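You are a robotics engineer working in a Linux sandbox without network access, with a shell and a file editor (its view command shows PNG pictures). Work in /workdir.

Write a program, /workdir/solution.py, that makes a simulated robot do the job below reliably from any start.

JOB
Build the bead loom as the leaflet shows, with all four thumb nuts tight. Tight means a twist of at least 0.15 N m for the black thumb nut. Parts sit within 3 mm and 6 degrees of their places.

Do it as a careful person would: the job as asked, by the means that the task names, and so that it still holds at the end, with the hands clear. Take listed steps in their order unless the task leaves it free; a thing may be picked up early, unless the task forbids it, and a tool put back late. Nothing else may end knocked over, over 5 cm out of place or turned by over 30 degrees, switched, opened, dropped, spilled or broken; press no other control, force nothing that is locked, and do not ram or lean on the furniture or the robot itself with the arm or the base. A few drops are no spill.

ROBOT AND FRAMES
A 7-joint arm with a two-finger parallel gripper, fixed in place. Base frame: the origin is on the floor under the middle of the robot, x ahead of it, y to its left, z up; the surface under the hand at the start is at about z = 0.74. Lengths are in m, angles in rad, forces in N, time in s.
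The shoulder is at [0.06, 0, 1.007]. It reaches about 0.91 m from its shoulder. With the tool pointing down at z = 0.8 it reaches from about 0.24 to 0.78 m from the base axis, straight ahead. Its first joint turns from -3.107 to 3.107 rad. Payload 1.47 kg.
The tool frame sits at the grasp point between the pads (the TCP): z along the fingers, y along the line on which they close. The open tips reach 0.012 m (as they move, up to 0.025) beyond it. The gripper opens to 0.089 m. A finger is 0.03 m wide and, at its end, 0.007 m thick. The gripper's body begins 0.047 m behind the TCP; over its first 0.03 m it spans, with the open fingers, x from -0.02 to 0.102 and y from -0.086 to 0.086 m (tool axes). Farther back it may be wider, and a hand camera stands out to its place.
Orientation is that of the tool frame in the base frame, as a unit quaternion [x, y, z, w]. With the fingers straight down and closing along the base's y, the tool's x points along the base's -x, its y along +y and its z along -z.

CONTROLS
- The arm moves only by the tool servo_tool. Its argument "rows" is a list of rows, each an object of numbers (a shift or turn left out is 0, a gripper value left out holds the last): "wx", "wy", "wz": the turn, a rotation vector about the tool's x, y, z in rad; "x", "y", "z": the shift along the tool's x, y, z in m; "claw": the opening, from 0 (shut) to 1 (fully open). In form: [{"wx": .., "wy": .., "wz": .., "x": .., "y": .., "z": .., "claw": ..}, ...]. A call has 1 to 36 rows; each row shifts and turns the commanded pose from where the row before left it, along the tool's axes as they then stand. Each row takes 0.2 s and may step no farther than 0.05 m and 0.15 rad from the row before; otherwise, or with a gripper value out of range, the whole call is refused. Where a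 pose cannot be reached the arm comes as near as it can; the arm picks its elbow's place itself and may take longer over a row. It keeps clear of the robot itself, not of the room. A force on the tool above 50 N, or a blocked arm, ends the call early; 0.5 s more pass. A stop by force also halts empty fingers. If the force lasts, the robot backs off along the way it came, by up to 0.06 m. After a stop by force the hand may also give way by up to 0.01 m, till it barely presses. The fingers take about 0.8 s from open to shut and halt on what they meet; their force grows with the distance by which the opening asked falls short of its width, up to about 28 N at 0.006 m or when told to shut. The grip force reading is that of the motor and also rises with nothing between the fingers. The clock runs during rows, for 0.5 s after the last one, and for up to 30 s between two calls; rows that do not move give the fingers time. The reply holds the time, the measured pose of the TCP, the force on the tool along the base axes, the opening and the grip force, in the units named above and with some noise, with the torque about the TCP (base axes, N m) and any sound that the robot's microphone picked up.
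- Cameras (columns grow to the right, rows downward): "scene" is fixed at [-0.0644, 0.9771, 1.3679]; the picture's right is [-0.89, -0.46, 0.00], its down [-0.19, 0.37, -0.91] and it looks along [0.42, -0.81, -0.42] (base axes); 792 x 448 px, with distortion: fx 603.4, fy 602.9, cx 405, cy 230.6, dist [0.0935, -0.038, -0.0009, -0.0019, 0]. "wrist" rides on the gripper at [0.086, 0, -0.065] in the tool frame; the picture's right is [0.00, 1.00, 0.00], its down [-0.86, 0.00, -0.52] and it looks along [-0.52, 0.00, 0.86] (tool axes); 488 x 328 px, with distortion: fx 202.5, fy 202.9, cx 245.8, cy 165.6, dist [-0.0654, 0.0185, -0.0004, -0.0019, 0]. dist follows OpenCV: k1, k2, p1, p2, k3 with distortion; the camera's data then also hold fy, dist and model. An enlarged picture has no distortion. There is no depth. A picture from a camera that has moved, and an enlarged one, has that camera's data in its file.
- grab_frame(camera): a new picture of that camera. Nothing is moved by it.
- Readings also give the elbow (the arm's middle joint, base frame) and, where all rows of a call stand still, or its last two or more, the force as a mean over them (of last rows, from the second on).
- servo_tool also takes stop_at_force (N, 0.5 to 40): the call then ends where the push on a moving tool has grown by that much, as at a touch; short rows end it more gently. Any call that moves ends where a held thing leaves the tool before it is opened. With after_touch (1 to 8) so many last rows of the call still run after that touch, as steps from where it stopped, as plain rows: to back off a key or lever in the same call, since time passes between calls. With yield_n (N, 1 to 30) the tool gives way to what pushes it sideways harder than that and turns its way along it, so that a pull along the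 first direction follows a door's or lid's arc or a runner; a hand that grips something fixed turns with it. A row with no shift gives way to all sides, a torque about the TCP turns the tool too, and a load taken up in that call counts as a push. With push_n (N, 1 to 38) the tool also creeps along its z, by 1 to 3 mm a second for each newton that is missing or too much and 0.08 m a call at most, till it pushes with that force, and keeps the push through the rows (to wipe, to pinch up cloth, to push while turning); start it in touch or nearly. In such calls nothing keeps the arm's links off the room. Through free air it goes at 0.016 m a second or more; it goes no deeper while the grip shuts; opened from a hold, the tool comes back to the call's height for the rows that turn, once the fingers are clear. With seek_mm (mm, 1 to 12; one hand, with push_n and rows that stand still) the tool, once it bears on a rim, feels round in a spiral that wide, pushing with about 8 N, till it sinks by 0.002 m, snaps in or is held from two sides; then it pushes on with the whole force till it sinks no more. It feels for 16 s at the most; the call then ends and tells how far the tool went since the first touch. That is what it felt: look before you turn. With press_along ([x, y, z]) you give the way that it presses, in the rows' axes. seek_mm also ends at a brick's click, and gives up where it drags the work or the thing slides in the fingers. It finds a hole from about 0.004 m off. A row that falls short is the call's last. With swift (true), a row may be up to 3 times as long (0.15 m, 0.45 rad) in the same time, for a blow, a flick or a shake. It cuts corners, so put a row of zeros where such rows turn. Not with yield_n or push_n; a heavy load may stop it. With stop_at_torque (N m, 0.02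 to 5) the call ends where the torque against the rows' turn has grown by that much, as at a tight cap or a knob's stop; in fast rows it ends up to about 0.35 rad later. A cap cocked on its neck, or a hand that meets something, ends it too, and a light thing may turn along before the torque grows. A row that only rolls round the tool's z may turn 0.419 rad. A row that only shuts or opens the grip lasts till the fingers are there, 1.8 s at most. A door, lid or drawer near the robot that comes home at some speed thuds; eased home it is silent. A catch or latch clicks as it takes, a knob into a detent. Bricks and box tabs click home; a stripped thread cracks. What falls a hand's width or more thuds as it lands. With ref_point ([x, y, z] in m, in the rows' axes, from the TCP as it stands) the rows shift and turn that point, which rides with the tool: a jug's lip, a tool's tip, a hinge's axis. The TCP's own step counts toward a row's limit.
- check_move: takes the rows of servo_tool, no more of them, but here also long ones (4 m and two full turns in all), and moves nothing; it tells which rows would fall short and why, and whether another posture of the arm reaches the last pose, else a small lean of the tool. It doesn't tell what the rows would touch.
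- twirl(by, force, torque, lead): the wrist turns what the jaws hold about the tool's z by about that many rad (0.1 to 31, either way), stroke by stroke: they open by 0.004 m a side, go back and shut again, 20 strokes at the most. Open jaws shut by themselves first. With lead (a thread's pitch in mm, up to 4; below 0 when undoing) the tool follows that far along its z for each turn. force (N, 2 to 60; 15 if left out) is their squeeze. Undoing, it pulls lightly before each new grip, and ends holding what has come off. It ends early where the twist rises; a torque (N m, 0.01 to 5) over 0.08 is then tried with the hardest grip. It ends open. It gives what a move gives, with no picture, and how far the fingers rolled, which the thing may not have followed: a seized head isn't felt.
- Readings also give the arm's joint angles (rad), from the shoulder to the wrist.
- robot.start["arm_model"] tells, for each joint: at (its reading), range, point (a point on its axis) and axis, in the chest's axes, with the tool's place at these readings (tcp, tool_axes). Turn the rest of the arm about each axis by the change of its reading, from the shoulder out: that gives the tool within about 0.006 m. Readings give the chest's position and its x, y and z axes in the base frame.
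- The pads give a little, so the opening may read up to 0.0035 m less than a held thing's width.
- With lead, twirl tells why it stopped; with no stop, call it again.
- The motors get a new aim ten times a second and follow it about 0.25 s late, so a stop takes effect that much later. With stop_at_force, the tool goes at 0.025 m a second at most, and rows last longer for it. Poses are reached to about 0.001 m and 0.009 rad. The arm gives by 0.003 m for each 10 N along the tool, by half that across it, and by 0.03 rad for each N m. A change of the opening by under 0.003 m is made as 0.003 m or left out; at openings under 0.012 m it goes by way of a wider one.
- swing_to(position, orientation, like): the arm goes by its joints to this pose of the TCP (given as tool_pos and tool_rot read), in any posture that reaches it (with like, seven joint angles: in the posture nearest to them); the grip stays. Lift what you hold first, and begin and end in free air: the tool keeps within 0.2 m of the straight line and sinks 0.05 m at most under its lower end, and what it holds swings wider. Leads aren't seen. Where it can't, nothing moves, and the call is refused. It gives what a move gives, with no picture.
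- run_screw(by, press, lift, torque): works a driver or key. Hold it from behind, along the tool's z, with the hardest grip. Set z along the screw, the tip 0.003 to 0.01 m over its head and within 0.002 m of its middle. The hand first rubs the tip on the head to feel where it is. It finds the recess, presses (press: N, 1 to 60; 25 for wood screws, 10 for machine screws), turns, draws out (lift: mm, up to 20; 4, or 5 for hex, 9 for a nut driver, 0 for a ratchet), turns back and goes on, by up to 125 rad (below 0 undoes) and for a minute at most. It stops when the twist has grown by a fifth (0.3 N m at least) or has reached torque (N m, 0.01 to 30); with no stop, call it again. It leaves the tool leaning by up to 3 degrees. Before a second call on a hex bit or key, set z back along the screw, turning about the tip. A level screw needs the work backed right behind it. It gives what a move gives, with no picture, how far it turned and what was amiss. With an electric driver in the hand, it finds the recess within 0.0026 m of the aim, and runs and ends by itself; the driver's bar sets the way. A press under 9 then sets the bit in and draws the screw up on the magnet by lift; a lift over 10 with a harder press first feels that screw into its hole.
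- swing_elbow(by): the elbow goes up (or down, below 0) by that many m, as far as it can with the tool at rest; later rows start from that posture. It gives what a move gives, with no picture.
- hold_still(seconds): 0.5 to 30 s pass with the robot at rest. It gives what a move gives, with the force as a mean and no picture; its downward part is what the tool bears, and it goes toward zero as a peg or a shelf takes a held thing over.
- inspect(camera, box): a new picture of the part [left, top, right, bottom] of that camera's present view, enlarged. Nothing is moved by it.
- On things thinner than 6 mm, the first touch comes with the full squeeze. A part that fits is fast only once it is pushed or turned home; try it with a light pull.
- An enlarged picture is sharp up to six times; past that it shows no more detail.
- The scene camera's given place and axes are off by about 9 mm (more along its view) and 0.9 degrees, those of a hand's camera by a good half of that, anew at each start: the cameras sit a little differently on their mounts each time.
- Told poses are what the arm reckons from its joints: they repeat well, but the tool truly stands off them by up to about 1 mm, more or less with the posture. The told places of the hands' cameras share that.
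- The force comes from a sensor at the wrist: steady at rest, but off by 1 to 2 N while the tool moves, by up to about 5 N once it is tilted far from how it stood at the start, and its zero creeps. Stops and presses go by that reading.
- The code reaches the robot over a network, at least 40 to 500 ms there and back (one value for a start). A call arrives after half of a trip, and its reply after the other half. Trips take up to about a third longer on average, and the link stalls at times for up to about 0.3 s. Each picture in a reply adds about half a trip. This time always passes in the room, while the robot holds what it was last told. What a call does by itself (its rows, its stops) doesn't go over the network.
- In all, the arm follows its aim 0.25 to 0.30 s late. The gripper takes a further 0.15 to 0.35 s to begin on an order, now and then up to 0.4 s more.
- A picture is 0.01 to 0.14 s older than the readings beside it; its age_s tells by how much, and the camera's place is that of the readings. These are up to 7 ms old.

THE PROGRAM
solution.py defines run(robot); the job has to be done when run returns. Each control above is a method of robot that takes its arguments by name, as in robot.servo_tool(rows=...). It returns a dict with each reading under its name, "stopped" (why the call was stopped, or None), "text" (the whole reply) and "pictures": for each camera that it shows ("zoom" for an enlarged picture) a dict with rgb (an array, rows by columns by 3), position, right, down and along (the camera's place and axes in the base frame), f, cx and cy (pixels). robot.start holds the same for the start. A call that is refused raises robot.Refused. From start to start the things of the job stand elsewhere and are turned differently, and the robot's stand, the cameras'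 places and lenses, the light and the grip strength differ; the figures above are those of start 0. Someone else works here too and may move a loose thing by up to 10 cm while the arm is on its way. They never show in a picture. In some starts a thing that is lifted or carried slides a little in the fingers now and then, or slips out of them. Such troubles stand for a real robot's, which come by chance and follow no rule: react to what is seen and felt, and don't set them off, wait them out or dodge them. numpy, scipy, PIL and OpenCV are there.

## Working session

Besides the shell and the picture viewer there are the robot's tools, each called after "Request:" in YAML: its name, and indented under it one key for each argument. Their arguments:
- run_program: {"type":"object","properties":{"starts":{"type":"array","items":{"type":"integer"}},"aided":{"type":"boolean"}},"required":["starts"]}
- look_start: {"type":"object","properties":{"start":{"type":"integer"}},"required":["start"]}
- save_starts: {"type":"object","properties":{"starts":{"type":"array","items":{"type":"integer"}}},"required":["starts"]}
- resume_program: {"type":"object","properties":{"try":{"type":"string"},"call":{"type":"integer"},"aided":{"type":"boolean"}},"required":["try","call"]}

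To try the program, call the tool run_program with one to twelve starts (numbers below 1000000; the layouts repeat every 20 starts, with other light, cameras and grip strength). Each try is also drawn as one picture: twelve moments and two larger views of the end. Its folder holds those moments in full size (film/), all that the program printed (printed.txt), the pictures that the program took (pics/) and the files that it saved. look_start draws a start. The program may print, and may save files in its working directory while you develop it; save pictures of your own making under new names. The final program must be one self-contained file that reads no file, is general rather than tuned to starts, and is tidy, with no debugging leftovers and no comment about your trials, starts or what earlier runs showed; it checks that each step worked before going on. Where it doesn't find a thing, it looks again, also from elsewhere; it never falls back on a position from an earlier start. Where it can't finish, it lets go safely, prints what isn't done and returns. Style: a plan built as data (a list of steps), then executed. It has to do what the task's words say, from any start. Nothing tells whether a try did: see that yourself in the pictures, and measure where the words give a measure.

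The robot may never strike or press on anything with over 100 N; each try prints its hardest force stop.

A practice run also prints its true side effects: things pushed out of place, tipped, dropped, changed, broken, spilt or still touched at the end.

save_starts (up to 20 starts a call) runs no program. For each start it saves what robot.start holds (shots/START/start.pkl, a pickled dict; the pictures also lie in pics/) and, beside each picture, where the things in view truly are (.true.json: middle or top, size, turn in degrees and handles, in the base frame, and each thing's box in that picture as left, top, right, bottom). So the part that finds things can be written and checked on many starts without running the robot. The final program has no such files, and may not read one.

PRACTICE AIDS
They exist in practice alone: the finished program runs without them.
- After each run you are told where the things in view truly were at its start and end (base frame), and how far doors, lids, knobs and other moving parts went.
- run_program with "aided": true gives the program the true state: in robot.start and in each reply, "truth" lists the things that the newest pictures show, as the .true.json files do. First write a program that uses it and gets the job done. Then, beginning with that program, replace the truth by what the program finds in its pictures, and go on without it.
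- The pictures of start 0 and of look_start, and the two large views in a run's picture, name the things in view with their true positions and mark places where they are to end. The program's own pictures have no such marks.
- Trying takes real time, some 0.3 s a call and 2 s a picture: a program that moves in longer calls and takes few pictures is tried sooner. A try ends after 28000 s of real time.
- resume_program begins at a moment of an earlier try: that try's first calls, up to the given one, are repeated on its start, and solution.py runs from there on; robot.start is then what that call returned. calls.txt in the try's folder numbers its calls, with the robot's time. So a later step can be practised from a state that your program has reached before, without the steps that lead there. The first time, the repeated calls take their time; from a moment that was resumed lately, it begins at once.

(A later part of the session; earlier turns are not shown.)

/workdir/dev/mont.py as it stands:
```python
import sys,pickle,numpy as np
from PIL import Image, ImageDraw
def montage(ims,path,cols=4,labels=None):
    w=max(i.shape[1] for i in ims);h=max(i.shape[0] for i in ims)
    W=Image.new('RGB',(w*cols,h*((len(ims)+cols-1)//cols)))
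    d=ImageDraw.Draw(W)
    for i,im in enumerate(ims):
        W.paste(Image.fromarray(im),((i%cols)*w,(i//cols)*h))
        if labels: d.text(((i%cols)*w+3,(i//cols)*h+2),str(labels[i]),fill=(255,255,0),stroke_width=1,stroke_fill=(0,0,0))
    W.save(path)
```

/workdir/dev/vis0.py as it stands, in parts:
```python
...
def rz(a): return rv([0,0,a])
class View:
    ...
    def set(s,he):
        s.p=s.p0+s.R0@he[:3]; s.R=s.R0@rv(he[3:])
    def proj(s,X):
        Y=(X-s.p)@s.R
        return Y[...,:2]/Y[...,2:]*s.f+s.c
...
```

```bash
cd /workdir; d=$(ls -d runs/* | tail -1); echo $d; head -36 $d/printed.txt | cut -c1-220
```

```text
runs/007_start0
swing [ 0.4  -0.13  0.9 ] err [ 0.2  0.2 -0.4] [ 0.     0.002 -0.002] None [] 3.5s [-0.325, -0.267, -0.04, 2.524, -0.012, 0.881, -0.356]
swing 3.8 [0.4002, -0.1298, 0.8996] [ 0.     0.002 -0.002] [-0.1, 0.2, 0.1] 0.0889 0.1 None [-0.325, -0.267, -0.04, 2.524, -0.012, 0.881, -0.356]
hold 5.2 [0.4001, -0.1299, 0.8998] [ 0.     0.004 -0.   ] [-0.1, 0.2, 0.1] 0.0889 0.0 None [-0.325, -0.267, -0.04, 2.524, -0.012, 0.883, -0.354]
hold 6.6 [0.4001, -0.1299, 0.8998] [ 0.     0.002 -0.   ] [-0.1, 0.2, 0.1] 0.0889 0.1 None [-0.325, -0.267, -0.04, 2.524, -0.012, 0.883, -0.354]
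zero 7.8 [0.4001, -0.1299, 0.8998] [ 0.     0.002 -0.   ] [-0.1, 0.2, 0.1] 0.0889 0.0 None [-0.325, -0.267, -0.04, 2.524, -0.012, 0.883, -0.354]
x+.2 8.9 [0.4001, -0.1299, 0.8998] [ 0.     0.002 -0.   ] [-0.1, 0.2, 0.1] 0.0889 0.2 None [-0.325, -0.267, -0.04, 2.524, -0.012, 0.883, -0.354]
x+.2 10.0 [0.4001, -0.1299, 0.8998] [ 0.     0.002 -0.   ] [0.0, 0.2, 0.1] 0.0889 0.1 None [-0.325, -0.267, -0.04, 2.524, -0.012, 0.883, -0.354]
x+.2 11.2 [0.4001, -0.1299, 0.8998] [ 0.     0.004 -0.   ] [-0.1, 0.3, 0.1] 0.0889 0.0 None [-0.325, -0.267, -0.04, 2.524, -0.012, 0.883, -0.354]
x+.2 12.3 [0.401, -0.1294, 0.8999] [ 0.     0.002 -0.   ] [0.1, 0.0, -0.1] 0.0889 0.0 None [-0.325, -0.265, -0.038, 2.522, -0.012, 0.883, -0.353]
x+.2 13.5 [0.4009, -0.1295, 0.8999] [ 0.     0.004 -0.   ] [0.0, 0.0, 0.0] 0.0889 0.0 None [-0.325, -0.265, -0.038, 2.522, -0.012, 0.881, -0.353]
x-.2 14.6 [0.4009, -0.1295, 0.8999] [ 0.     0.002 -0.   ] [0.1, 0.1, 0.0] 0.0889 0.0 None [-0.325, -0.265, -0.038, 2.522, -0.012, 0.883, -0.353]
x-.2 15.8 [0.4009, -0.1295, 0.8999] [ 0.     0.004 -0.   ] [0.0, 0.0, 0.0] 0.0889 0.0 None [-0.325, -0.265, -0.038, 2.522, -0.012, 0.881, -0.353]
x-.2 16.9 [0.3998, -0.13, 0.8998] [ 0.     0.004 -0.   ] [-0.2, 0.1, -0.2] 0.0889 0.0 None [-0.325, -0.267, -0.04, 2.524, -0.012, 0.883, -0.354]
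x-.2 18.1 [0.3999, -0.13, 0.8998] [ 0.     0.002 -0.   ] [-0.2, 0.1, -0.1] 0.0889 0.1 None [-0.325, -0.267, -0.04, 2.524, -0.012, 0.883, -0.354]
y+.5 19.2 [0.3999, -0.13, 0.8998] [ 0.     0.002 -0.   ] [-0.3, 0.1, -0.2] 0.0889 0.2 None [-0.325, -0.267, -0.04, 2.524, -0.012, 0.883, -0.354]
y+.5 20.4 [0.4006, -0.131, 0.9] [ 0.     0.004 -0.   ] [-0.4, 0.1, 0.0] 0.0889 0.1 None [-0.326, -0.265, -0.04, 2.522, -0.012, 0.883, -0.356]
y+.5 21.5 [0.4006, -0.1309, 0.9] [ 0.     0.004 -0.   ] [-0.4, 0.1, 0.0] 0.0889 0.0 None [-0.326, -0.265, -0.04, 2.522, -0.012, 0.883, -0.356]
y-.5 22.6 [0.4006, -0.1309, 0.9] [ 0.     0.004 -0.   ] [-0.4, 0.1, -0.1] 0.0889 0.0 None [-0.326, -0.265, -0.04, 2.522, -0.012, 0.883, -0.356]
y-.5 23.8 [0.4006, -0.1309, 0.9] [ 0.     0.002 -0.   ] [-0.3, 0.1, -0.1] 0.0889 0.2 None [-0.326, -0.265, -0.04, 2.522, -0.012, 0.883, -0.356]
y-.5 25.0 [0.4, -0.1299, 0.8999] [ 0.     0.002 -0.   ] [-0.3, 0.0, -0.2] 0.0889 0.2 None [-0.325, -0.267, -0.04, 2.524, -0.012, 0.883, -0.354]
y+40 26.2 [0.3998, -0.1702, 0.8997] [ 0.002  0.002 -0.   ] [0.1, 0.3, -0.1] 0.0889 0.0 None [-0.361, -0.211, -0.101, 2.47, -0.024, 0.881, -0.445]
hold 27.6 [0.3997, -0.1703, 0.8999] [ 0.     0.002 -0.   ] [-0.1, 0.4, -0.3] 0.0889 0.1 None [-0.361, -0.213, -0.101, 2.471, -0.026, 0.88, -0.443]
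y-40 29.2 [0.4005, -0.1299, 0.9001] [ 0.     0.004 -0.   ] [0.0, 0.0, -0.2] 0.0889 0.1 None [-0.321, -0.267, -0.044, 2.522, -0.014, 0.883, -0.353]
hold 30.6 [0.4005, -0.1301, 0.9001] [ 0.     0.002 -0.   ] [-0.1, 0.0, -0.2] 0.0889 0.0 None [-0.321, -0.267, -0.044, 2.522, -0.014, 0.883, -0.354]
wz2 32.7 [0.4002, -0.1303, 0.8999] [-0.0026  0.      2.4051] [-0.2, 0.1, 0.1] 0.0889 0.1 None [-0.604, -0.272, 0.234, 2.52, 0.079, 0.887, 1.976]
wz-2 34.9 [0.4006, -0.1297, 0.9] [-0.002  0.    -0.004] [-0.1, 0.2, -0.2] 0.0889 0.0 None [-0.284, -0.265, -0.079, 2.522, -0.028, 0.883, -0.344]
hold 36.4 [0.4005, -0.1298, 0.9] [-0.002  0.002  0.004] [-0.1, 0.3, -0.2] 0.0889 0.1 None [-0.286, -0.265, -0.077, 2.522, -0.026, 0.883, -0.34]
claw0.5 38.2 [0.4005, -0.1298, 0.9] [-0.002  0.002  0.004] [-0.1, 0.3, -0.2] 0.0441 0.0 None [-0.286, -0.265, -0.077, 2.522, -0.026, 0.883, -0.34]
claw0.3 39.8 [0.4005, -0.1298, 0.9] [-0.002  0.002  0.004] [-0.1, 0.3, -0.1] 0.0259 0.0 None [-0.286, -0.265, -0.077, 2.522, -0.026, 0.883, -0.34]
claw0.2 41.3 [0.4005, -0.1298, 0.9] [-0.002  0.002  0.004] [0.0, 0.3, 0.0] 0.0178 0.1 None [-0.286, -0.265, -0.077, 2.522, -0.026, 0.883, -0.34]
claw0.1 42.9 [0.4005, -0.1298, 0.9] [-0.002  0.002  0.004] [-0.1, 0.4, -0.2] 0.0084 0.2 None [-0.286, -0.265, -0.077, 2.522, -0.026, 0.883, -0.34]
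claw0 44.4 [0.4005, -0.1298, 0.9] [-0.002  0.002  0.004] [-0.2, 0.3, -0.1] 0.0 23.0 None [-0.286, -0.265, -0.077, 2.522, -0.026, 0.883, -0.34]
z+120 45.9 [0.4002, -0.1305, 0.7799] [-0.    -0.002  0.004] [-0.1, 0.2, 0.2] 0.0 22.6 None [-0.276, 0.042, -0.089, 2.63, 0.007, 0.469, -0.368]
touch 47.9 [0.3998, -0.1296, 0.7644] [0.    0.    0.004] [-0.2, 0.3, 0.5] 0.0 22.3 stopped in row 5: the force on the tool changed by as much as was asked; the commanded pose now lies on the row's line, as far along as t
time_s: 47.9
tool_pos: [0.3998, -0.1296, 0.7644]
```

```bash
cd /workdir
cat > dev/t1.py <<'E'
import sys,pickle,json; sys.path.insert(0,'dev')
from vis0 import *; from mont import *
for s in range(0,20,3):
    d=pickle.load(open(f'shots/{s}/start.pkl','rb')); w=d['pictures']['wrist']; R=Rot.from_quat(d['tool_rot']).as_matrix()
    print(np.round(R.T@(w['position']-d['tool_pos']),4),np.round(R.T@w['along'],3),w['f'],w['cx'],w['cy'],w['dist'],d['pictures']['scene']['f'])
L=pickle.load(open('runs/006_start0/log.pkl','rb')); he=pickle.load(open('dev/he6b.pkl','rb'))
V=[View(l['pic']) for l in L]
for v in V: v.set(he)
ims=[]
for i,z in((35,.745),(12,.745),(27,.745),(10,.745)):
    v=V[i]; y0=-.64 if i==10 else 0
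    X,Y=np.meshgrid(np.arange(.65,0.3,-.0005),np.arange(.40,.05,-.0005)+y0,indexing='ij')
    u=v.proj(np.stack([X,Y,0*X+z],-1)).astype(np.float32); im=cv2.remap(v.rgb,u[...,0],u[...,1],cv2.INTER_CUBIC); im[::20,::20]=(255,0,255); im[::100,::4]=(255,0,255); im[::4,::100]=(255,0,255);ims.append(im)
montage(ims[:2],'pics/m1.png',2)
print([ (t['name'],t['centre'],t['size'],t['yaw']) for l in L for t in l['truth'] if 'tray' in t['name'] or 'leaf' in t['name']][:12])
print({t['name'] for l in L for t in l['truth']})
E
python3 dev/t1.py
```

```text
[ 0.0867 -0.0003 -0.0643] [-0.517  0.001  0.856] 202.5 245.8 165.6 [-0.0654  0.0185 -0.0004 -0.0019  0.    ] 603.4
[ 0.0862  0.0004 -0.0641] [-0.518  0.002  0.856] 202.5 245.8 165.6 [-0.0654  0.0185 -0.0004 -0.0019  0.    ] 546.8
[ 0.086  -0.0002 -0.0643] [-0.517  0.     0.856] 202.5 245.8 165.6 [-0.0654  0.0185 -0.0004 -0.0019  0.    ] 537.5
[ 0.0865 -0.0009 -0.0641] [-0.518  0.     0.855] 202.5 245.8 165.6 [-0.0654  0.0185 -0.0004 -0.0019  0.    ] 561.4
[ 0.0861  0.0008 -0.0642] [-0.517  0.001  0.856] 202.5 245.8 165.6 [-0.0654  0.0185 -0.0004 -0.0019  0.    ] 603.4
[ 0.086   0.0002 -0.0644] [-0.517  0.001  0.856] 202.5 245.8 165.6 [-0.0654  0.0185 -0.0004 -0.0019  0.    ] 603.4
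[ 0.0857 -0.0002 -0.0641] [-0.515  0.     0.857] 202.5 245.8 165.6 [-0.0654  0.0185 -0.0004 -0.0019  0.    ] 603.4
[]
{'warp roller', 'loom bed', 'red warp comb', 'black thumb nut', 'loom post', 'red thread reel', 'white thread reel', 'reel pin'}
```

View /workdir/pics/m1.png

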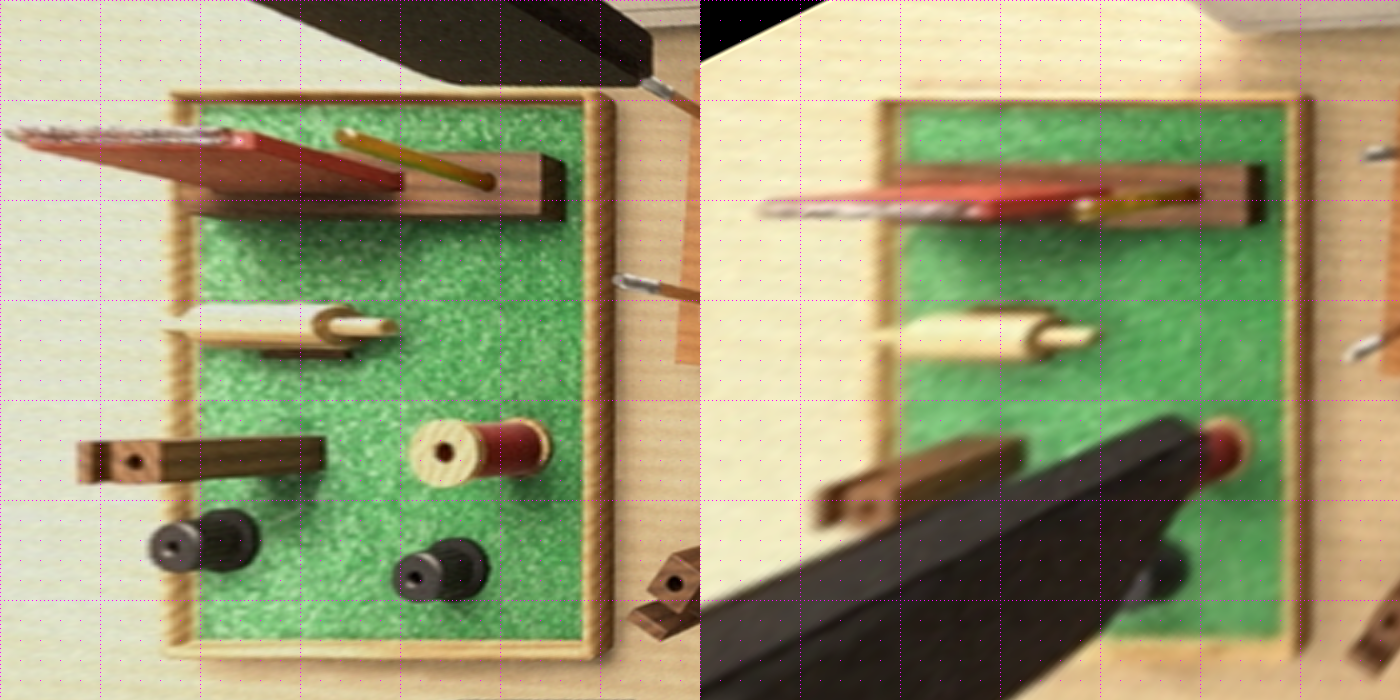

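```bash
cd /workdir; mkdir -p src; cat > src/a_geometry.py <<'E'
"""Builds the bead loom: posts, rollers, thumb nuts, combs, pins and reels, as the leaflet orders them."""
import itertools
from dataclasses import dataclass, field

import cv2
import numpy as np
from scipy.spatial.transform import Rotation

MM = 1e-3
X, Y, Z = np.eye(3)


# ---------------------------------------------------------------- poses (4 x 4 matrices)

def pose(at=(0, 0, 0), turn=(0, 0, 0)):
    """A pose from a position and a rotation vector or matrix."""
    T = np.eye(4)
    T[:3, :3] = turn if np.ndim(turn) == 2 else cv2.Rodrigues(np.asarray(turn, float))[0]
    T[:3, 3] = at
    return T


def flat(x, y, z, yaw=0.0):
    return pose((x, y, z), (0, 0, yaw))


def inv(T):
    return pose(-T[:3, :3].T @ T[:3, 3], T[:3, :3].T)


def apply(T, points):
    return np.asarray(points) @ T[:3, :3].T + T[:3, 3]


def shifted(T, by):
    return pose(T[:3, 3] + by, T[:3, :3])


def rotvec(T):
    return Rotation.from_matrix(T[:3, :3]).as_rotvec()


def yaw_of(T):
    return np.arctan2(T[1, 0], T[0, 0])


def wrap(angle):
    return (angle + np.pi) % (2 * np.pi) - np.pi


def unit(v):
    return v / (np.linalg.norm(v, axis=-1, keepdims=True) + 1e-12)


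def norm(v):
    return float(np.linalg.norm(v))


def turn_between(a, b):
    """The shortest rotation vector that takes direction a to direction b."""
    axis = np.cross(a, b)
    return unit(axis) * np.arctan2(norm(axis), np.dot(a, b))

E
cat > src/c_arm.py <<'E'

# ---------------------------------------------------------------- the arm

FULL_OPENING = 0.089
CAMERA_OUTWARD = np.diag([1.0, -1.0, -1.0])


class Arm:
    """Moves the tool to poses in the base frame and keeps the latest readings."""

    def __init__(self, robot):
        self.robot = robot
        self.model = {key: np.array(value) for key, value in robot.start["arm_model"].items()}
        self.chest = pose(robot.start["chest position"], np.array(robot.start["chest axes"]).T)
        self.shoulder = apply(self.chest, self.model["point"][0])
        self.read(robot.start)
        self.aim = self.pose

    def read(self, reply):
        self.reply = reply
        self.pose = pose(reply["tool_pos"], Rotation.from_quat(reply["tool_rot"]).as_matrix())
        self.opening = reply["opening"]
        self.joints = np.array(reply["joint angles"])
        self.force = np.array(reply.get("mean force", reply["contact_force"]))
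        return reply["stopped"]

    def forward(self, joints):
        """The tool's pose at these joint angles, and its Jacobian."""
        T, points, axes = self.chest, [], []
        for point, axis, angle in zip(self.model["point"], self.model["axis"], joints - self.model["at"]):
            points.append(apply(T, point))
            axes.append(T[:3, :3] @ axis)
            step = pose(turn=axis * angle)
            T = T @ shifted(step, point - step[:3, :3] @ point)
        T = T @ pose(self.model["tcp"], self.model["tool_axes"].T)
        return T, np.hstack([np.cross(axes, T[:3, 3] - points), axes]).T

    def posture(self, T):
        """Joint angles that reach T with the elbow up, or None."""
        bearing, _, _, _, _, roll = self.polar(T)
        joints = np.array([bearing, 0.3, 0.0, 1.7, 0.0, 1.1, roll])
        free = [0, 1, 3, 4, 5, 6]
        for _ in range(14):
            now, jacobian = self.forward(joints)
            error = np.r_[T[:3, 3] - now[:3, 3], rotvec(T @ inv(now))]
            if norm(error) < 1e-3:
                low, high = self.model["range"].T
                return joints if np.all((joints > low + 0.05) & (joints < high - 0.05)) else None
            J = jacobian[:, free]
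            step = np.linalg.solve(J.T @ J + 1e-5 * np.eye(6), J.T @ error)
            joints[free] += step * min(1, 0.6 / norm(step))
        return None

    def polar(self, T):
        """T as bearing, reach and height about the shoulder, lean of the tool (two numbers) and roll."""
        dx, dy = T[:2, 3] - self.shoulder[:2]
        bearing = np.arctan2(dy, dx)
        local = flat(0, 0, 0, -bearing) @ T
        lean = turn_between(-Z, local[:3, 2])
        roll = -yaw_of(pose(turn=-lean) @ local)
        return np.array([bearing, np.hypot(dx, dy), T[2, 3], lean[0], lean[1], roll])

    def from_polar(self, values):
        bearing, reach, height, lean_x, lean_y, roll = values
        return (flat(*self.shoulder[:2], 0, bearing) @ pose((reach, 0, height), (lean_x, lean_y, 0))
                @ flat(0, 0, 0, -roll) @ pose(turn=CAMERA_OUTWARD))

    def arc(self, start, end):
        """Poses from start to end round the shoulder, which never wind up the wrist."""
        a, b = self.polar(start), self.polar(end)
        length = np.hypot(norm((b - a)[1:3]), abs(b[0] - a[0]) * max(a[1], b[1]))
        count = int(max(length / 0.045, norm(b[3:5] - a[3:5]) / 0.13, abs(b[5] - a[5]) / 0.13)) + 1
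        return [self.from_polar(a + (b - a) * (i + 1) / count) for i in range(count)]

    def follow(self, path, step=0.048, opening=None, **options):
        """Goes through the poses of path in straight rows; returns why it stopped early, or None."""
        poses = [self.aim]
        for T in path:
            start = poses[-1]
            shift, turn = T[:3, 3] - start[:3, 3], rotvec(inv(start) @ T)
            count = int(max(norm(shift) / step, norm(turn) / 0.148)) + 1
            poses += [shifted(start @ pose(turn=turn * i / count), shift * i / count) for i in range(1, count + 1)]
        for first in range(0, len(poses) - 1, 36):
            part = poses[first:first + 37]
            rows = [self.row(inv(a) @ b, opening) for a, b in zip(part, part[1:])]
            stopped = self.read(self.robot.servo_tool(rows=rows, **options))
            if stopped or norm(self.pose[:3, 3] - part[-1][:3, 3]) > 4 * MM or "push_n" in options:
                self.aim = self.pose
                if stopped:
                    return stopped
            else:
                drift = inv(part[-1]) @ self.pose
                self.aim = part[-1] @ pose(drift[:3, 3] / 4, rotvec(drift) / 4)
        return None

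    @staticmethod
    def row(step, opening):
        row = dict(zip(("x", "y", "z", "wx", "wy", "wz"), map(float, (*step[:3, 3], *rotvec(step)))))
        if opening is not None:
            row["claw"] = float(np.clip(opening / FULL_OPENING, 0, 1))
        return row

    def grip(self, opening):
        self.read(self.robot.servo_tool(rows=[{"claw": float(np.clip(opening / FULL_OPENING, 0, 1))}]))

    def swing(self, T):
        """Goes to T by the joints and ends with the elbow up."""
        self.read(self.robot.swing_to(position=T[:3, 3].tolist(), like=self.posture(T).tolist(),
                                      orientation=Rotation.from_matrix(T[:3, :3]).as_quat().tolist()))
        self.aim = T if norm(self.pose[:3, 3] - T[:3, 3]) < 2 * MM else self.pose

E
cat > dev/coarse.py <<'E'
def ortho(view,x0,y0,n,m,cell,z):
    gx,gy=np.meshgrid(x0+cell*np.arange(n),y0+cell*np.arange(m))
    P=np.stack([gx,gy,0*gx+z],-1); u=view.proj(P).astype(np.float32); u[((P-view.p)@view.R)[...,2]<0.05]=-1
    im=cv2.remap(view.rgb,u[...,0],u[...,1],cv2.INTER_LINEAR)
    return np.log(im.astype(np.float32)+8),im.sum(2)>0
def find_rect(feat,ok,size,cell):
    best=(-1,)
    r=int(np.hypot(*size)/2/cell)+8; gx,gy=np.meshgrid(*[np.arange(-r,r+1)*cell]*2)
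    for yaw in np.arange(0,np.pi,np.pi/36):
        a=gx*np.cos(yaw)+gy*np.sin(yaw);b=-gx*np.sin(yaw)+gy*np.cos(yaw)
        d=np.maximum(abs(a)-size[0]/2,abs(b)-size[1]/2)
        k=(d<0)/(d<0).sum()-((d>0)&(d<.025))/((d>0)&(d<.025)).sum()
        sc=cv2.filter2D(feat,-1,k.astype(np.float32),borderType=cv2.BORDER_CONSTANT)
        j,i=np.unravel_index(sc.argmax(),sc.shape)
        if sc[j,i]>best[0]: best=(sc[j,i],i,j,yaw)
    return best
def coarse(view):
    cell=.005
    im,ok=ortho(view,-.2,-.8,240,340,cell,.755); R,G,B=np.moveaxis(im,2,0); out={}
    for name,f,size in(('bed',R-(G+B)/2,(.34,.14)),('green',G-R,(.266,.196)),('blue',B-R,(.266,.196))):
        f=np.where(ok,np.clip(f-np.median(f[ok]),0,.6),0).astype(np.float32)
        if name!='bed': f=f*(((G>B) if name=='green' else (B>G)))
        sc,i,j,yaw=find_rect(f,ok,size,cell); out[name]=(-.2+i*cell,-.8+j*cell,yaw,sc)
    return out
E
cat > dev/t1.py <<'E'
import sys,pickle,json,time; sys.path.insert(0,'dev')
from vis0 import *; from mont import *
exec(open('dev/coarse.py').read())
for s in range(20):
    d=pickle.load(open(f'shots/{s}/start.pkl','rb')); v=View(d['pictures']['scene']); t=time.time()
    T=json.load(open(f'shots/{s}/pics/000_scene.true.json'))['things']
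    o=coarse(v); b=o['bed']
    C=[np.array(x['centre'][:2])+(rz(np.radians(x['yaw']))@[-.09,-.025,0])[:2] for x in T if 'comb' in x['name']]
    print(s,np.round(np.array(b[:2])-T[0]['centre'][:2],3),round((np.degrees(b[2])-T[0]['yaw']+90)%180-90),round(b[3],2),[(np.round(o[k][:2]-c,3).tolist(),round(float(o[k][3]),2)) for k,c in zip(('green','blue'),C)],round(time.time()-t,1))
E
python3 dev/t1.py
```

```text
0 [-0.021  0.044] 4 0.3 [([-0.028, 0.025], 0.21), ([-0.028, 0.06], 0.21)] 0.5
1 [0.345 0.076] 38 0.21 [([0.009, -0.005], 0.26), ([0.015, -0.061], 0.32)] 0.5
2 [-0.01   0.004] 1 0.21 [([-0.005, -0.003], 0.23), ([0.008, -0.005], 0.24)] 0.5
3 [-0.012  0.018] 2 0.26 [([-0.006, 0.004], 0.21), ([-0.026, 0.029], 0.21)] 0.5
4 [-0.044  0.009] 4 0.23 [([-0.03, -0.008], 0.13), ([-0.052, 0.004], 0.11)] 0.4
5 [0.202 0.077] 13 0.21 [([-0.022, -0.004], 0.19), ([-0.011, -0.008], 0.17)] 0.5
6 [-0.015  0.011] -6 0.24 [([-0.019, 0.006], 0.21), ([-0.041, 0.028], 0.16)] 0.5
7 [0.385 0.06 ] -35 0.22 [([-0.002, 0.006], 0.17), ([0.004, -0.004], 0.17)] 0.4
8 [-0.018  0.02 ] -2 0.25 [([-0.008, 0.01], 0.28), ([-0.024, 0.016], 0.27)] 0.4
9 [-0.022  0.025] 0 0.26 [([-0.012, 0.019], 0.25), ([-0.047, 0.039], 0.28)] 0.4
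10 [-0.009 -0.023] 4 0.22 [([-0.022, 0.005], 0.2), ([-0.014, -0.006], 0.23)] 0.5
11 [ 0.001 -0.012] 1 0.27 [([-0.003, -0.012], 0.3), ([0.002, -0.018], 0.31)] 0.4
12 [-0.017 -0.006] -2 0.23 [([-0.012, -0.005], 0.24), ([-0.031, 0.004], 0.28)] 0.5
13 [-0.045  0.009] 2 0.21 [([-0.043, -0.007], 0.22), ([-0.056, -0.001], 0.22)] 0.4
14 [0.465 0.018] 87 0.23 [([0.013, -0.005], 0.22), ([0.037, -0.016], 0.2)] 0.4
15 [-0.021  0.037] 0 0.24 [([-0.022, 0.028], 0.19), ([-0.034, 0.047], 0.16)] 0.4
16 [ 0.019 -0.089] 9 0.21 [([0.014, -0.018], 0.32), ([0.027, -0.049], 0.33)] 0.4
17 [0.002 0.036] 2 0.25 [([-0.008, 0.018], 0.18), ([-0.005, 0.023], 0.18)] 0.4
18 [0.18  0.125] -4 0.21 [([-0.006, 0.014], 0.2), ([0.026, 0.011], 0.21)] 0.4
19 [-0.015 -0.001] 2 0.26 [([-0.005, -0.006], 0.23), ([-0.002, 0.002], 0.24)] 0.4
```

```bash
cd /workdir; cat > dev/e3.py <<'E'
import pickle,time
class V0:
    def __init__(s,pic):
        s.rgb=pic['rgb']; s.f=pic['f']; s.c=np.array([pic['cx'],pic['cy']])
        K=np.array([[pic['f'],0,pic['cx']],[0,pic['fy'],pic['cy']],[0,0,1]]); K2=K.copy(); K2[1,1]=pic['f']
        s.rgb=cv2.undistort(s.rgb,K,np.array(pic['dist']),None,K2)
        s.p=np.array(pic['position']); s.R=np.array([pic['right'],pic['down'],pic['along']]).T
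    def proj(s,P):
        Q=(P-s.p)@s.R
        return Q[...,:2]/Q[...,2:]*s.f+s.c
def look_pose(target,dist,side,slant):
    lean=np.radians(19)-slant
    R=(flat(0,0,0,side)@pose(turn=(0,-lean,0))@pose(turn=CAMERA_OUTWARD))[:3,:3]
    eye=target+dist*np.array([np.cos(side)*np.sin(slant),np.sin(side)*np.sin(slant),np.cos(slant)])
    return pose(eye-R@[0.086,0,-0.065],R)
def run(robot):
    arm=Arm(robot); log=[]
    sv=V0(robot.start['pictures']['scene']); o=coarse(sv)
    g,b=[np.array([*o[k][:2],0.75]) for k in('green','blue')]
    u=unit(b-g); v=np.cross(Z,u); side=np.arctan2(v[1],v[0])
    def snap(tag,box,cam='wrist'):
        r=robot.inspect(camera=cam,box=[float(x) for x in box])
        log.append(dict(tag=tag,pic=r['pictures']['zoom'],T=arm.pose,opening=arm.opening,truth=r.get('truth'),q=arm.joints))
    c=sv.proj((g+b)/2+0.27*v+[0,0,0.1]); snap('leaf',[c[0]-150,max(0,c[1]-85),c[0]+150,c[1]+85],'scene')
    views=[(g-0.05*v,0,0),(g+0.05*v,0,0),(g+(b-g)*.33-0.06*v,0,0),(g+(b-g)*.4+0.04*v,1.5,0),(g+(b-g)*.5,1.9,0.6),(g+(b-g)*.5,-1.9,0.6),(g+(b-g)*.6+0.04*v,-1.5,0),(g+(b-g)*.67-0.06*v,0,0),(b+0.05*v,0,0),(b-0.05*v,0,0)]
    for i,(t,roll,slant) in enumerate(views):
        T=look_pose(t,0.29,side+roll,slant); q=arm.posture(T)
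        if q is None: print('unreachable',i); continue
        if i==0: arm.swing(T)
        else: arm.follow(arm.arc(arm.aim,T))
        print(i,np.round(q,2),arm.joints,np.round((arm.pose-T)[:3,3]*1e3,1),arm.reply['time_s'])
        snap('s',[88,4,400,214])
        if i in(3,6): snap('w',[0,0,488,328])
    pickle.dump(dict(log=log,start=robot.start,coarse=o),open('log.pkl','wb'))
E
cat src/a_geometry.py src/c_arm.py dev/coarse.py dev/e3.py > solution.py
```

```text
(no output)
```

Request:
run_program:
  starts: [2,7,17,12]
  aided: true

```text
start 2: the program ran to its end; ended at 34 s after 23 calls; force stops 0; side effects: none; picture: runs/008_start2/film.png
truly, at the start (base frame, m): loom bed middle [0.53, 0.346, 0.773], turned 149.0 degrees; loom post middle [0.236, 0.58, 0.767], turned -45.0 degrees; loom post middle [0.285, 0.53, 0.767], turned 135.0 degrees; warp roller middle [0.287, 0.616, 0.755], turned -135.0 degrees; red warp comb middle [0.346, 0.654, 0.776], turned 45.0 degrees; reel pin middle [0.406, 0.593, 0.774], turned -45.0 degrees; red thread reel middle [0.356, 0.544, 0.76], turned -45.0 degrees; loom post middle [0.645, 0.12, 0.767], turned 121.0 degrees; loom post middle [0.776, 0.039, 0.767], turned -167.0 degrees; warp roller middle [0.734, 0.168, 0.755], turned -135.0 degrees; red warp comb middle [0.793, 0.206, 0.776], turned 45.0 degrees; reel pin middle [0.853, 0.147, 0.774], turned -45.0 degrees; white thread reel middle [0.804, 0.097, 0.76], turned -45.0 degrees; black thumb nut middle [0.195, 0.539, 0.753], turned -45.0 degrees; black thumb nut middle [0.244, 0.489, 0.753], turned -45.0 degrees; black thumb nut middle [0.734, 0.007, 0.753], turned 58.0 degrees
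truly, at the end (base frame, m): loom bed middle [0.53, 0.346, 0.773], turned 149.0 degrees; loom post middle [0.236, 0.58, 0.767], turned -45.0 degrees; loom post middle [0.285, 0.53, 0.767], turned 135.0 degrees; warp roller middle [0.287, 0.616, 0.755], turned -135.0 degrees; red warp comb middle [0.346, 0.654, 0.776], turned 45.0 degrees; reel pin middle [0.406, 0.593, 0.774], turned -45.0 degrees; red thread reel middle [0.356, 0.544, 0.76], turned -45.0 degrees; loom post middle [0.645, 0.12, 0.767], turned 121.0 degrees; loom post middle [0.776, 0.039, 0.767], turned -167.0 degrees; warp roller middle [0.734, 0.168, 0.755], turned -135.0 degrees; red warp comb middle [0.793, 0.206, 0.776], turned 45.0 degrees; reel pin middle [0.853, 0.147, 0.774], turned -45.0 degrees; white thread reel middle [0.804, 0.097, 0.76], turned -45.0 degrees; black thumb nut middle [0.195, 0.539, 0.753], turned -45.0 degrees; black thumb nut middle [0.244, 0.489, 0.753], turned -45.0 degrees; black thumb nut middle [0.734, 0.007, 0.753], turned 58.0 degrees
0 [ 1.31 -0.01  0.    2.2  -0.26  0.68  0.69] [ 1.375 -0.009 -0.07   2.199 -0.257  0.677  0.686] [ 0.  -0.1 -0.2] 5.0
1 [ 1.22  0.27  0.    1.85 -0.2   0.73  0.56] [ 1.203  0.274  0.021  1.843 -0.208  0.737  0.557] [-0.1  0.9 -0.2] 6.5
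2 [ 0.84 -0.25  0.    2.46 -0.03  0.59  0.06] [ 0.958 -0.246 -0.115  2.463 -0.073  0.588  0.099] [0.1 0.7 0.3] 9.4
3 [ 0.54  0.56  0.    1.34  0.34  1.32 -1.86] [ 0.688  0.569 -0.22   1.333  0.457  1.356 -1.925] [-0.6 -0.5 -0.4] 13.1
4 [ 0.83  0.23  0.    1.84 -0.3   1.01 -1.71] [ 1.073  0.237 -0.265  1.843 -0.23   1.002 -1.759] [-0.1 -0.6 -0.5] 16.0
5 [0.43 0.36 0.   1.64 0.29 1.17 1.41] [ 1.016  0.449 -0.724  1.628  0.588  1.26   1.236] [-0.7 -0.3 -0.6] 22.6
6 [ 0.75  0.47  0.    1.49 -0.36  1.16  1.6 ] [ 1.351  0.606 -0.806  1.499  0.112  1.127  1.318] [ 0.3 -1.5  0.5] 24.5
7 [ 0.33 -0.08  0.    2.29  0.24  0.65 -0.63] [ 1.073 -0.119 -0.726  2.293  0.11   0.639 -0.539] [-0.4 -0.2  0.2] 28.5
8 [ 0.1   0.62  0.    1.31  0.26  0.97 -0.81] [ 0.538  0.717 -0.667  1.278  0.733  1.101 -1.035] [-0.2  0.2  1.6] 31.4
9 [-0.    0.35  0.    1.71  0.31  0.87 -0.98] [ 0.634  0.468 -0.771  1.679  0.693  0.991 -1.199] [ 0.9  1.  -0.5] 33.8

start 7: the program ran to its end; ended at 30 s after 23 calls; force stops 0; side effects: none; picture: runs/008_start7/film.png
truly, at the start (base frame, m): loom bed middle [0.475, 0.21, 0.773], turned -145.0 degrees; loom post middle [0.215, 0.462, 0.767], turned 56.0 degrees; loom post middle [0.243, 0.426, 0.767], turned 135.0 degrees; warp roller middle [0.244, 0.512, 0.755], turned -135.0 degrees; red warp comb middle [0.303, 0.55, 0.776], turned 45.0 degrees; reel pin middle [0.363, 0.49, 0.774], turned -45.0 degrees; red thread reel middle [0.387, 0.41, 0.755], turned 133.0 degrees; loom post middle [0.569, 0.054, 0.762], turned -138.0 degrees; loom post middle [0.768, -0.02, 0.767], turned -124.0 degrees; warp roller middle [0.689, 0.037, 0.755], turned -136.0 degrees; red warp comb middle [0.748, 0.075, 0.776], turned 44.0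 degrees; reel pin middle [0.808, 0.014, 0.774], turned -46.0 degrees; white thread reel middle [0.694, -0.116, 0.76], turned 33.0 degrees; black thumb nut middle [0.16, 0.472, 0.753], turned -47.0 degrees; black thumb nut middle [0.202, 0.385, 0.753], turned -45.0 degrees; black thumb nut middle [0.596, -0.039, 0.753], turned -46.0 degrees
truly, at the end (base frame, m): loom bed middle [0.475, 0.21, 0.773], turned -145.0 degrees; loom post middle [0.215, 0.462, 0.767], turned 56.0 degrees; loom post middle [0.243, 0.426, 0.767], turned 135.0 degrees; warp roller middle [0.244, 0.512, 0.755], turned -135.0 degrees; red warp comb middle [0.303, 0.55, 0.776], turned 45.0 degrees; reel pin middle [0.363, 0.49, 0.774], turned -45.0 degrees; red thread reel middle [0.387, 0.41, 0.755], turned 133.0 degrees; loom post middle [0.569, 0.054, 0.762], turned -138.0 degrees; loom post middle [0.768, -0.02, 0.767], turned -124.0 degrees; warp roller middle [0.689, 0.037, 0.755], turned -136.0 degrees; red warp comb middle [0.748, 0.075, 0.776], turned 44.0 degrees; reel pin middle [0.808, 0.014, 0.774], turned -46.0 degrees; white thread reel middle [0.694, -0.116, 0.76], turned 33.0 degrees; black thumb nut middle [0.16, 0.472, 0.753], turned -47.0 degrees; black thumb nut middle [0.202, 0.385, 0.753], turned -45.0 degrees; black thumb nut middle [0.596, -0.039, 0.753], turned -46.0 degrees
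0 [ 1.36 -0.34  0.    2.52 -0.29  0.7   0.82] [ 1.316 -0.335  0.047  2.52  -0.272  0.703  0.796] [-0.2  0.1 -0.3] 5.0
1 [ 1.23 -0.05  0.    2.25 -0.25  0.66  0.66] [ 1.251 -0.047 -0.016  2.243 -0.251  0.668  0.658] [ 0.4  0.1 -0.3] 6.4
2 [ 0.74 -0.67  0.    2.78  0.    0.7  -0.01] [ 1.033 -0.695 -0.3    2.775 -0.295  0.723  0.208] [-0.3 -0.7 -0.4] 8.6
3 [ 0.4   0.22  0.    1.82  0.34  1.21 -1.99] [ 1.265  0.382 -1.004  1.792  0.641  1.342 -2.19 ] [ 0.2  0.4 -0.2] 12.1
4 [ 0.73 -0.11  0.    2.25 -0.32  0.93 -1.74] [ 1.71  -0.197 -0.937  2.246 -0.501  0.984 -1.597] [-0.5 -0.6 -0.4] 13.8
5 [0.26 0.08 0.   2.01 0.3  1.12 1.27] [ 1.37   0.188 -1.178  2.     0.476  1.175  1.14 ] [-0.1 -1.2 -0.2] 20.1
6 [ 0.63  0.12  0.    1.98 -0.39  1.01  1.59] [ 1.724  0.281 -1.18   1.993 -0.072  0.956  1.365] [ 0.1 -1.8  0.3] 22.6
7 [ 0.09 -0.34  0.    2.52  0.31  0.72 -0.87] [ 1.361 -0.901 -1.138  2.471 -0.833  0.953 -0.021] [-0.6 -0.   0.2] 26.3
8 [-0.1   0.42  0.    1.61  0.31  0.91 -1.01] [ 2.117 -0.951 -1.77   1.56  -0.822  1.107 -0.367] [ 0.1 -0.3 -0.1] 28.2
9 [-0.24  0.22  0.    1.88  0.36  0.88 -1.19] [ 1.737 -0.909 -1.618  1.843 -0.796  1.061 -0.447] [0.1 0.4 0.2] 29.5

start 17: the program ran to its end; ended at 38 s after 23 calls; force stops 0; side effects: none; picture: runs/008_start17/film.png
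truly, at the start (base frame, m): loom bed middle [0.443, -0.151, 0.773], turned 178.0 degrees; loom post middle [0.422, 0.256, 0.767], turned 16.0 degrees; loom post middle [0.412, 0.186, 0.767], turned 72.0 degrees; warp roller middle [0.489, 0.226, 0.755], turned 179.0 degrees; red warp comb middle [0.558, 0.21, 0.776], turned -1.0 degrees; reel pin middle [0.556, 0.125, 0.774], turned -91.0 degrees; red thread reel middle [0.471, 0.127, 0.76], turned -15.0 degrees; loom post middle [0.411, -0.349, 0.767], turned -49.0 degrees; loom post middle [0.331, -0.431, 0.767], turned 55.0 degrees; warp roller middle [0.47, -0.39, 0.755], turned 175.0 degrees; red warp comb middle [0.537, -0.411, 0.776], turned -5.0 degrees; reel pin middle [0.529, -0.496, 0.774], turned -95.0 degrees; white thread reel middle [0.392, -0.506, 0.76], turned 29.0 degrees; black thumb nut middle [0.367, 0.216, 0.753], turned -2.0 degrees; black thumb nut middle [0.369, 0.169, 0.753], turned -91.0 degrees; black thumb nut middle [0.47, -0.489, 0.753], turned 131.0 degrees
truly, at the end (base frame, m): loom bed middle [0.443, -0.151, 0.773], turned 178.0 degrees; loom post middle [0.422, 0.256, 0.767], turned 16.0 degrees; loom post middle [0.412, 0.186, 0.767], turned 72.0 degrees; warp roller middle [0.489, 0.226, 0.755], turned 179.0 degrees; red warp comb middle [0.558, 0.21, 0.776], turned -1.0 degrees; reel pin middle [0.556, 0.125, 0.774], turned -91.0 degrees; red thread reel middle [0.471, 0.127, 0.76], turned -15.0 degrees; loom post middle [0.411, -0.349, 0.767], turned -49.0 degrees; loom post middle [0.331, -0.431, 0.767], turned 55.0 degrees; warp roller middle [0.47, -0.39, 0.755], turned 175.0 degrees; red warp comb middle [0.537, -0.411, 0.776], turned -5.0 degrees; reel pin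 middle [0.529, -0.496, 0.774], turned -95.0 degrees; white thread reel middle [0.392, -0.506, 0.76], turned 29.0 degrees; black thumb nut middle [0.367, 0.216, 0.753], turned -2.0 degrees; black thumb nut middle [0.369, 0.169, 0.753], turned -91.0 degrees; black thumb nut middle [0.47, -0.489, 0.753], turned 131.0 degrees
0 [ 0.73 -0.55  0.    2.67 -0.32  0.8   0.97] [ 0.702 -0.545  0.031  2.67  -0.297  0.798  0.949] [-0.4  0.4  0.2] 4.3
1 [ 0.55 -0.25  0.    2.45 -0.29  0.69  0.78] [ 0.621 -0.258 -0.072  2.452 -0.316  0.689  0.801] [-0.9 -0.2  0.1] 7.2
2 [ 0.04 -1.05  0.    2.95 -0.03  0.9   0.09] [ 0.379 -1.082 -0.321  2.932 -0.424  0.974  0.398] [0.2 0.7 0.2] 10.6
3 [-0.38 -0.02  0.    2.13  0.35  1.16 -2.01] [ 1.276 -0.738 -1.419  2.121 -0.428  1.185 -1.395] [0.4 0.1 0.4] 15.0
4 [ 0.03 -0.36  0.    2.49 -0.31  0.97 -1.67] [ 1.07  -0.602 -0.902  2.431 -0.784  1.229 -1.281] [ 0.2 -0.4  0.3] 18.0
5 [-0.55 -0.18  0.    2.29  0.3   1.1   1.24] [ 0.403 -0.293 -0.89   2.3    0.049  1.052  1.445] [ 0.2 -0.5 -0.1] 24.9
6 [-0.09 -0.12  0.    2.25 -0.39  1.    1.66] [ 0.461 -0.138 -0.529  2.25  -0.476  1.026  1.723] [-0.3  0.2  0.5] 27.4
7 [-0.76 -0.66  0.    2.75  0.3   0.82 -0.9 ] [ 0.283 -1.108 -0.927  2.697 -0.796  1.068 -0.045] [0.1 0.4 0.5] 32.4
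8 [-0.91  0.13  0.    2.    0.35  0.82 -1.09] [ 0.956 -0.876 -1.562  1.957 -0.808  1.019 -0.312] [ 0.  -0.3  0.1] 35.3
9 [-1.08 -0.04  0.    2.2   0.38  0.85 -1.29] [ 0.574 -0.939 -1.386  2.162 -0.81   1.058 -0.424] [-0.5  0.7  0.4] 37.5

start 12: the program ran to its end; ended at 30 s after 23 calls; force stops 0; side effects: none; picture: runs/008_start12/film.png
truly, at the start (base frame, m): loom bed middle [0.497, 0.321, 0.773], turned -43.0 degrees; loom post middle [0.177, 0.552, 0.767], turned -111.0 degrees; loom post middle [0.289, 0.37, 0.762], turned 0.0 degrees; warp roller middle [0.244, 0.583, 0.755], turned -135.0 degrees; red warp comb middle [0.303, 0.621, 0.776], turned 45.0 degrees; reel pin middle [0.363, 0.561, 0.774], turned -45.0 degrees; red thread reel middle [0.278, 0.445, 0.76], turned -164.0 degrees; loom post middle [0.656, 0.198, 0.762], turned -135.0 degrees; loom post middle [0.701, -0.031, 0.767], turned -67.0 degrees; warp roller middle [0.696, 0.111, 0.755], turned -139.0 degrees; red warp comb middle [0.758, 0.144, 0.776], turned 41.0 degrees; reel pin middle [0.813, 0.08, 0.774], turned -49.0 degrees; white thread reel middle [0.738, 0.024, 0.76], turned 65.0 degrees; black thumb nut middle [0.238, 0.518, 0.753], turned 173.0 degrees; black thumb nut middle [0.202, 0.456, 0.753], turned -45.0 degrees; black thumb nut middle [0.537, 0.088, 0.748], turned -142.0 degrees
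truly, at the end (base frame, m): loom bed middle [0.497, 0.321, 0.773], turned -43.0 degrees; loom post middle [0.177, 0.552, 0.767], turned -111.0 degrees; loom post middle [0.289, 0.37, 0.762], turned 0.0 degrees; warp roller middle [0.244, 0.583, 0.755], turned -135.0 degrees; red warp comb middle [0.303, 0.621, 0.776], turned 45.0 degrees; reel pin middle [0.363, 0.561, 0.774], turned -45.0 degrees; red thread reel middle [0.278, 0.445, 0.76], turned -164.0 degrees; loom post middle [0.656, 0.198, 0.762], turned -135.0 degrees; loom post middle [0.701, -0.031, 0.767], turned -67.0 degrees; warp roller middle [0.696, 0.111, 0.755], turned -139.0 degrees; red warp comb middle [0.758, 0.144, 0.776], turned 41.0 degrees; reel pin middle [0.813, 0.08, 0.774], turned -49.0 degrees; white thread reel middle [0.738, 0.024, 0.76], turned 65.0 degrees; black thumb nut middle [0.238, 0.518, 0.753], turned 173.0 degrees; black thumb nut middle [0.202, 0.456, 0.753], turned -45.0 degrees; black thumb nut middle [0.537, 0.088, 0.748], turned -142.0 degrees
0 [ 1.42 -0.14  0.    2.33 -0.32  0.71  0.89] [ 1.333 -0.136  0.084  2.325 -0.298  0.712  0.876] [-0.3  0.5  0.3] 5.3
1 [ 1.29  0.12  0.    2.04 -0.26  0.71  0.72] [ 1.26   0.126  0.037  2.032 -0.267  0.723  0.73 ] [-0.   0.3  0.1] 6.7
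2 [ 0.92 -0.5   0.    2.67 -0.09  0.64  0.24] [ 1.122 -0.513 -0.206  2.672 -0.258  0.656  0.36 ] [-0.1 -1.2 -0.1] 8.7
3 [ 0.53  0.27  0.    1.77  0.36  1.18 -1.87] [ 1.141  0.344 -0.705  1.751  0.574  1.257 -2.005] [ 0.3  1.2 -1.2] 12.3
4 [ 0.88  0.01  0.    2.11 -0.32  0.99 -1.6 ] [ 1.522  0.009 -0.651  2.115 -0.311  0.979 -1.606] [ 1.1 -0.6  0.1] 14.3
5 [0.41 0.09 0.   2.01 0.31 1.07 1.41] [ 1.325  0.148 -0.958  1.997  0.436  1.112  1.321] [-0.1  0.3  0.5] 20.6
6 [ 0.77  0.22  0.    1.84 -0.38  1.09  1.7 ] [ 1.627  0.358 -0.962  1.852 -0.047  1.04   1.477] [-0.3  0.6  0.2] 22.6
7 [ 0.3  -0.38  0.    2.57  0.23  0.66 -0.6 ] [ 1.382 -0.721 -1.018  2.527 -0.695  0.808  0.082] [0.5 0.5 0.1] 26.3
8 [ 0.04  0.31  0.    1.78  0.29  0.82 -0.88] [ 2.175 -0.744 -1.854  1.737 -0.649  0.942 -0.286] [0.9 1.1 0.4] 28.3
9 [-0.09  0.08  0.    2.07  0.35  0.79 -1.05] [ 1.703 -0.672 -1.597  2.047 -0.604  0.874 -0.389] [ 0.5  1.5 -0.1] 29.7
```

```bash
cd /workdir; ls -d runs/*; ls -l --time-style=full-iso runs/*/log.pkl
```

```text
runs/002_start2
runs/003_start2
runs/004_start2
runs/005_start0
runs/006_start0
runs/007_start0
runs/008_start12
runs/008_start17
runs/008_start2
runs/008_start7
-rw-r--r-- 1 agent agent  1930987 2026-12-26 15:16:28.934461775 +0000 runs/005_start0/log.pkl
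-rw-r--r-- 1 agent agent 26634493 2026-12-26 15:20:44.518471116 +0000 runs/006_start0/log.pkl
-rw-r--r-- 1 agent agent  8394471 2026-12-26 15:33:09.818498356 +0000 runs/008_start12/log.pkl
-rw-r--r-- 1 agent agent  8394482 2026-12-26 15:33:16.718498608 +0000 runs/008_start17/log.pkl
-rw-r--r-- 1 agent agent  8394479 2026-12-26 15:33:13.050498474 +0000 runs/008_start2/log.pkl
-rw-r--r-- 1 agent agent  8394478 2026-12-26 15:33:10.346498375 +0000 runs/008_start7/log.pkl
```

```bash
cd /workdir; python3 - <<'E'
import sys; sys.path.insert(0,'dev')
from mont import *
ims=[]
for s in (7,17):
    L=pickle.load(open(f'runs/008_start{s}/log.pkl','rb'))['log']
    ims+=[l['pic']['rgb'] for l in L[1:]]
montage(ims,'pics/m1.png',4,list(range(24)))
E
```

```text
(no output)
```

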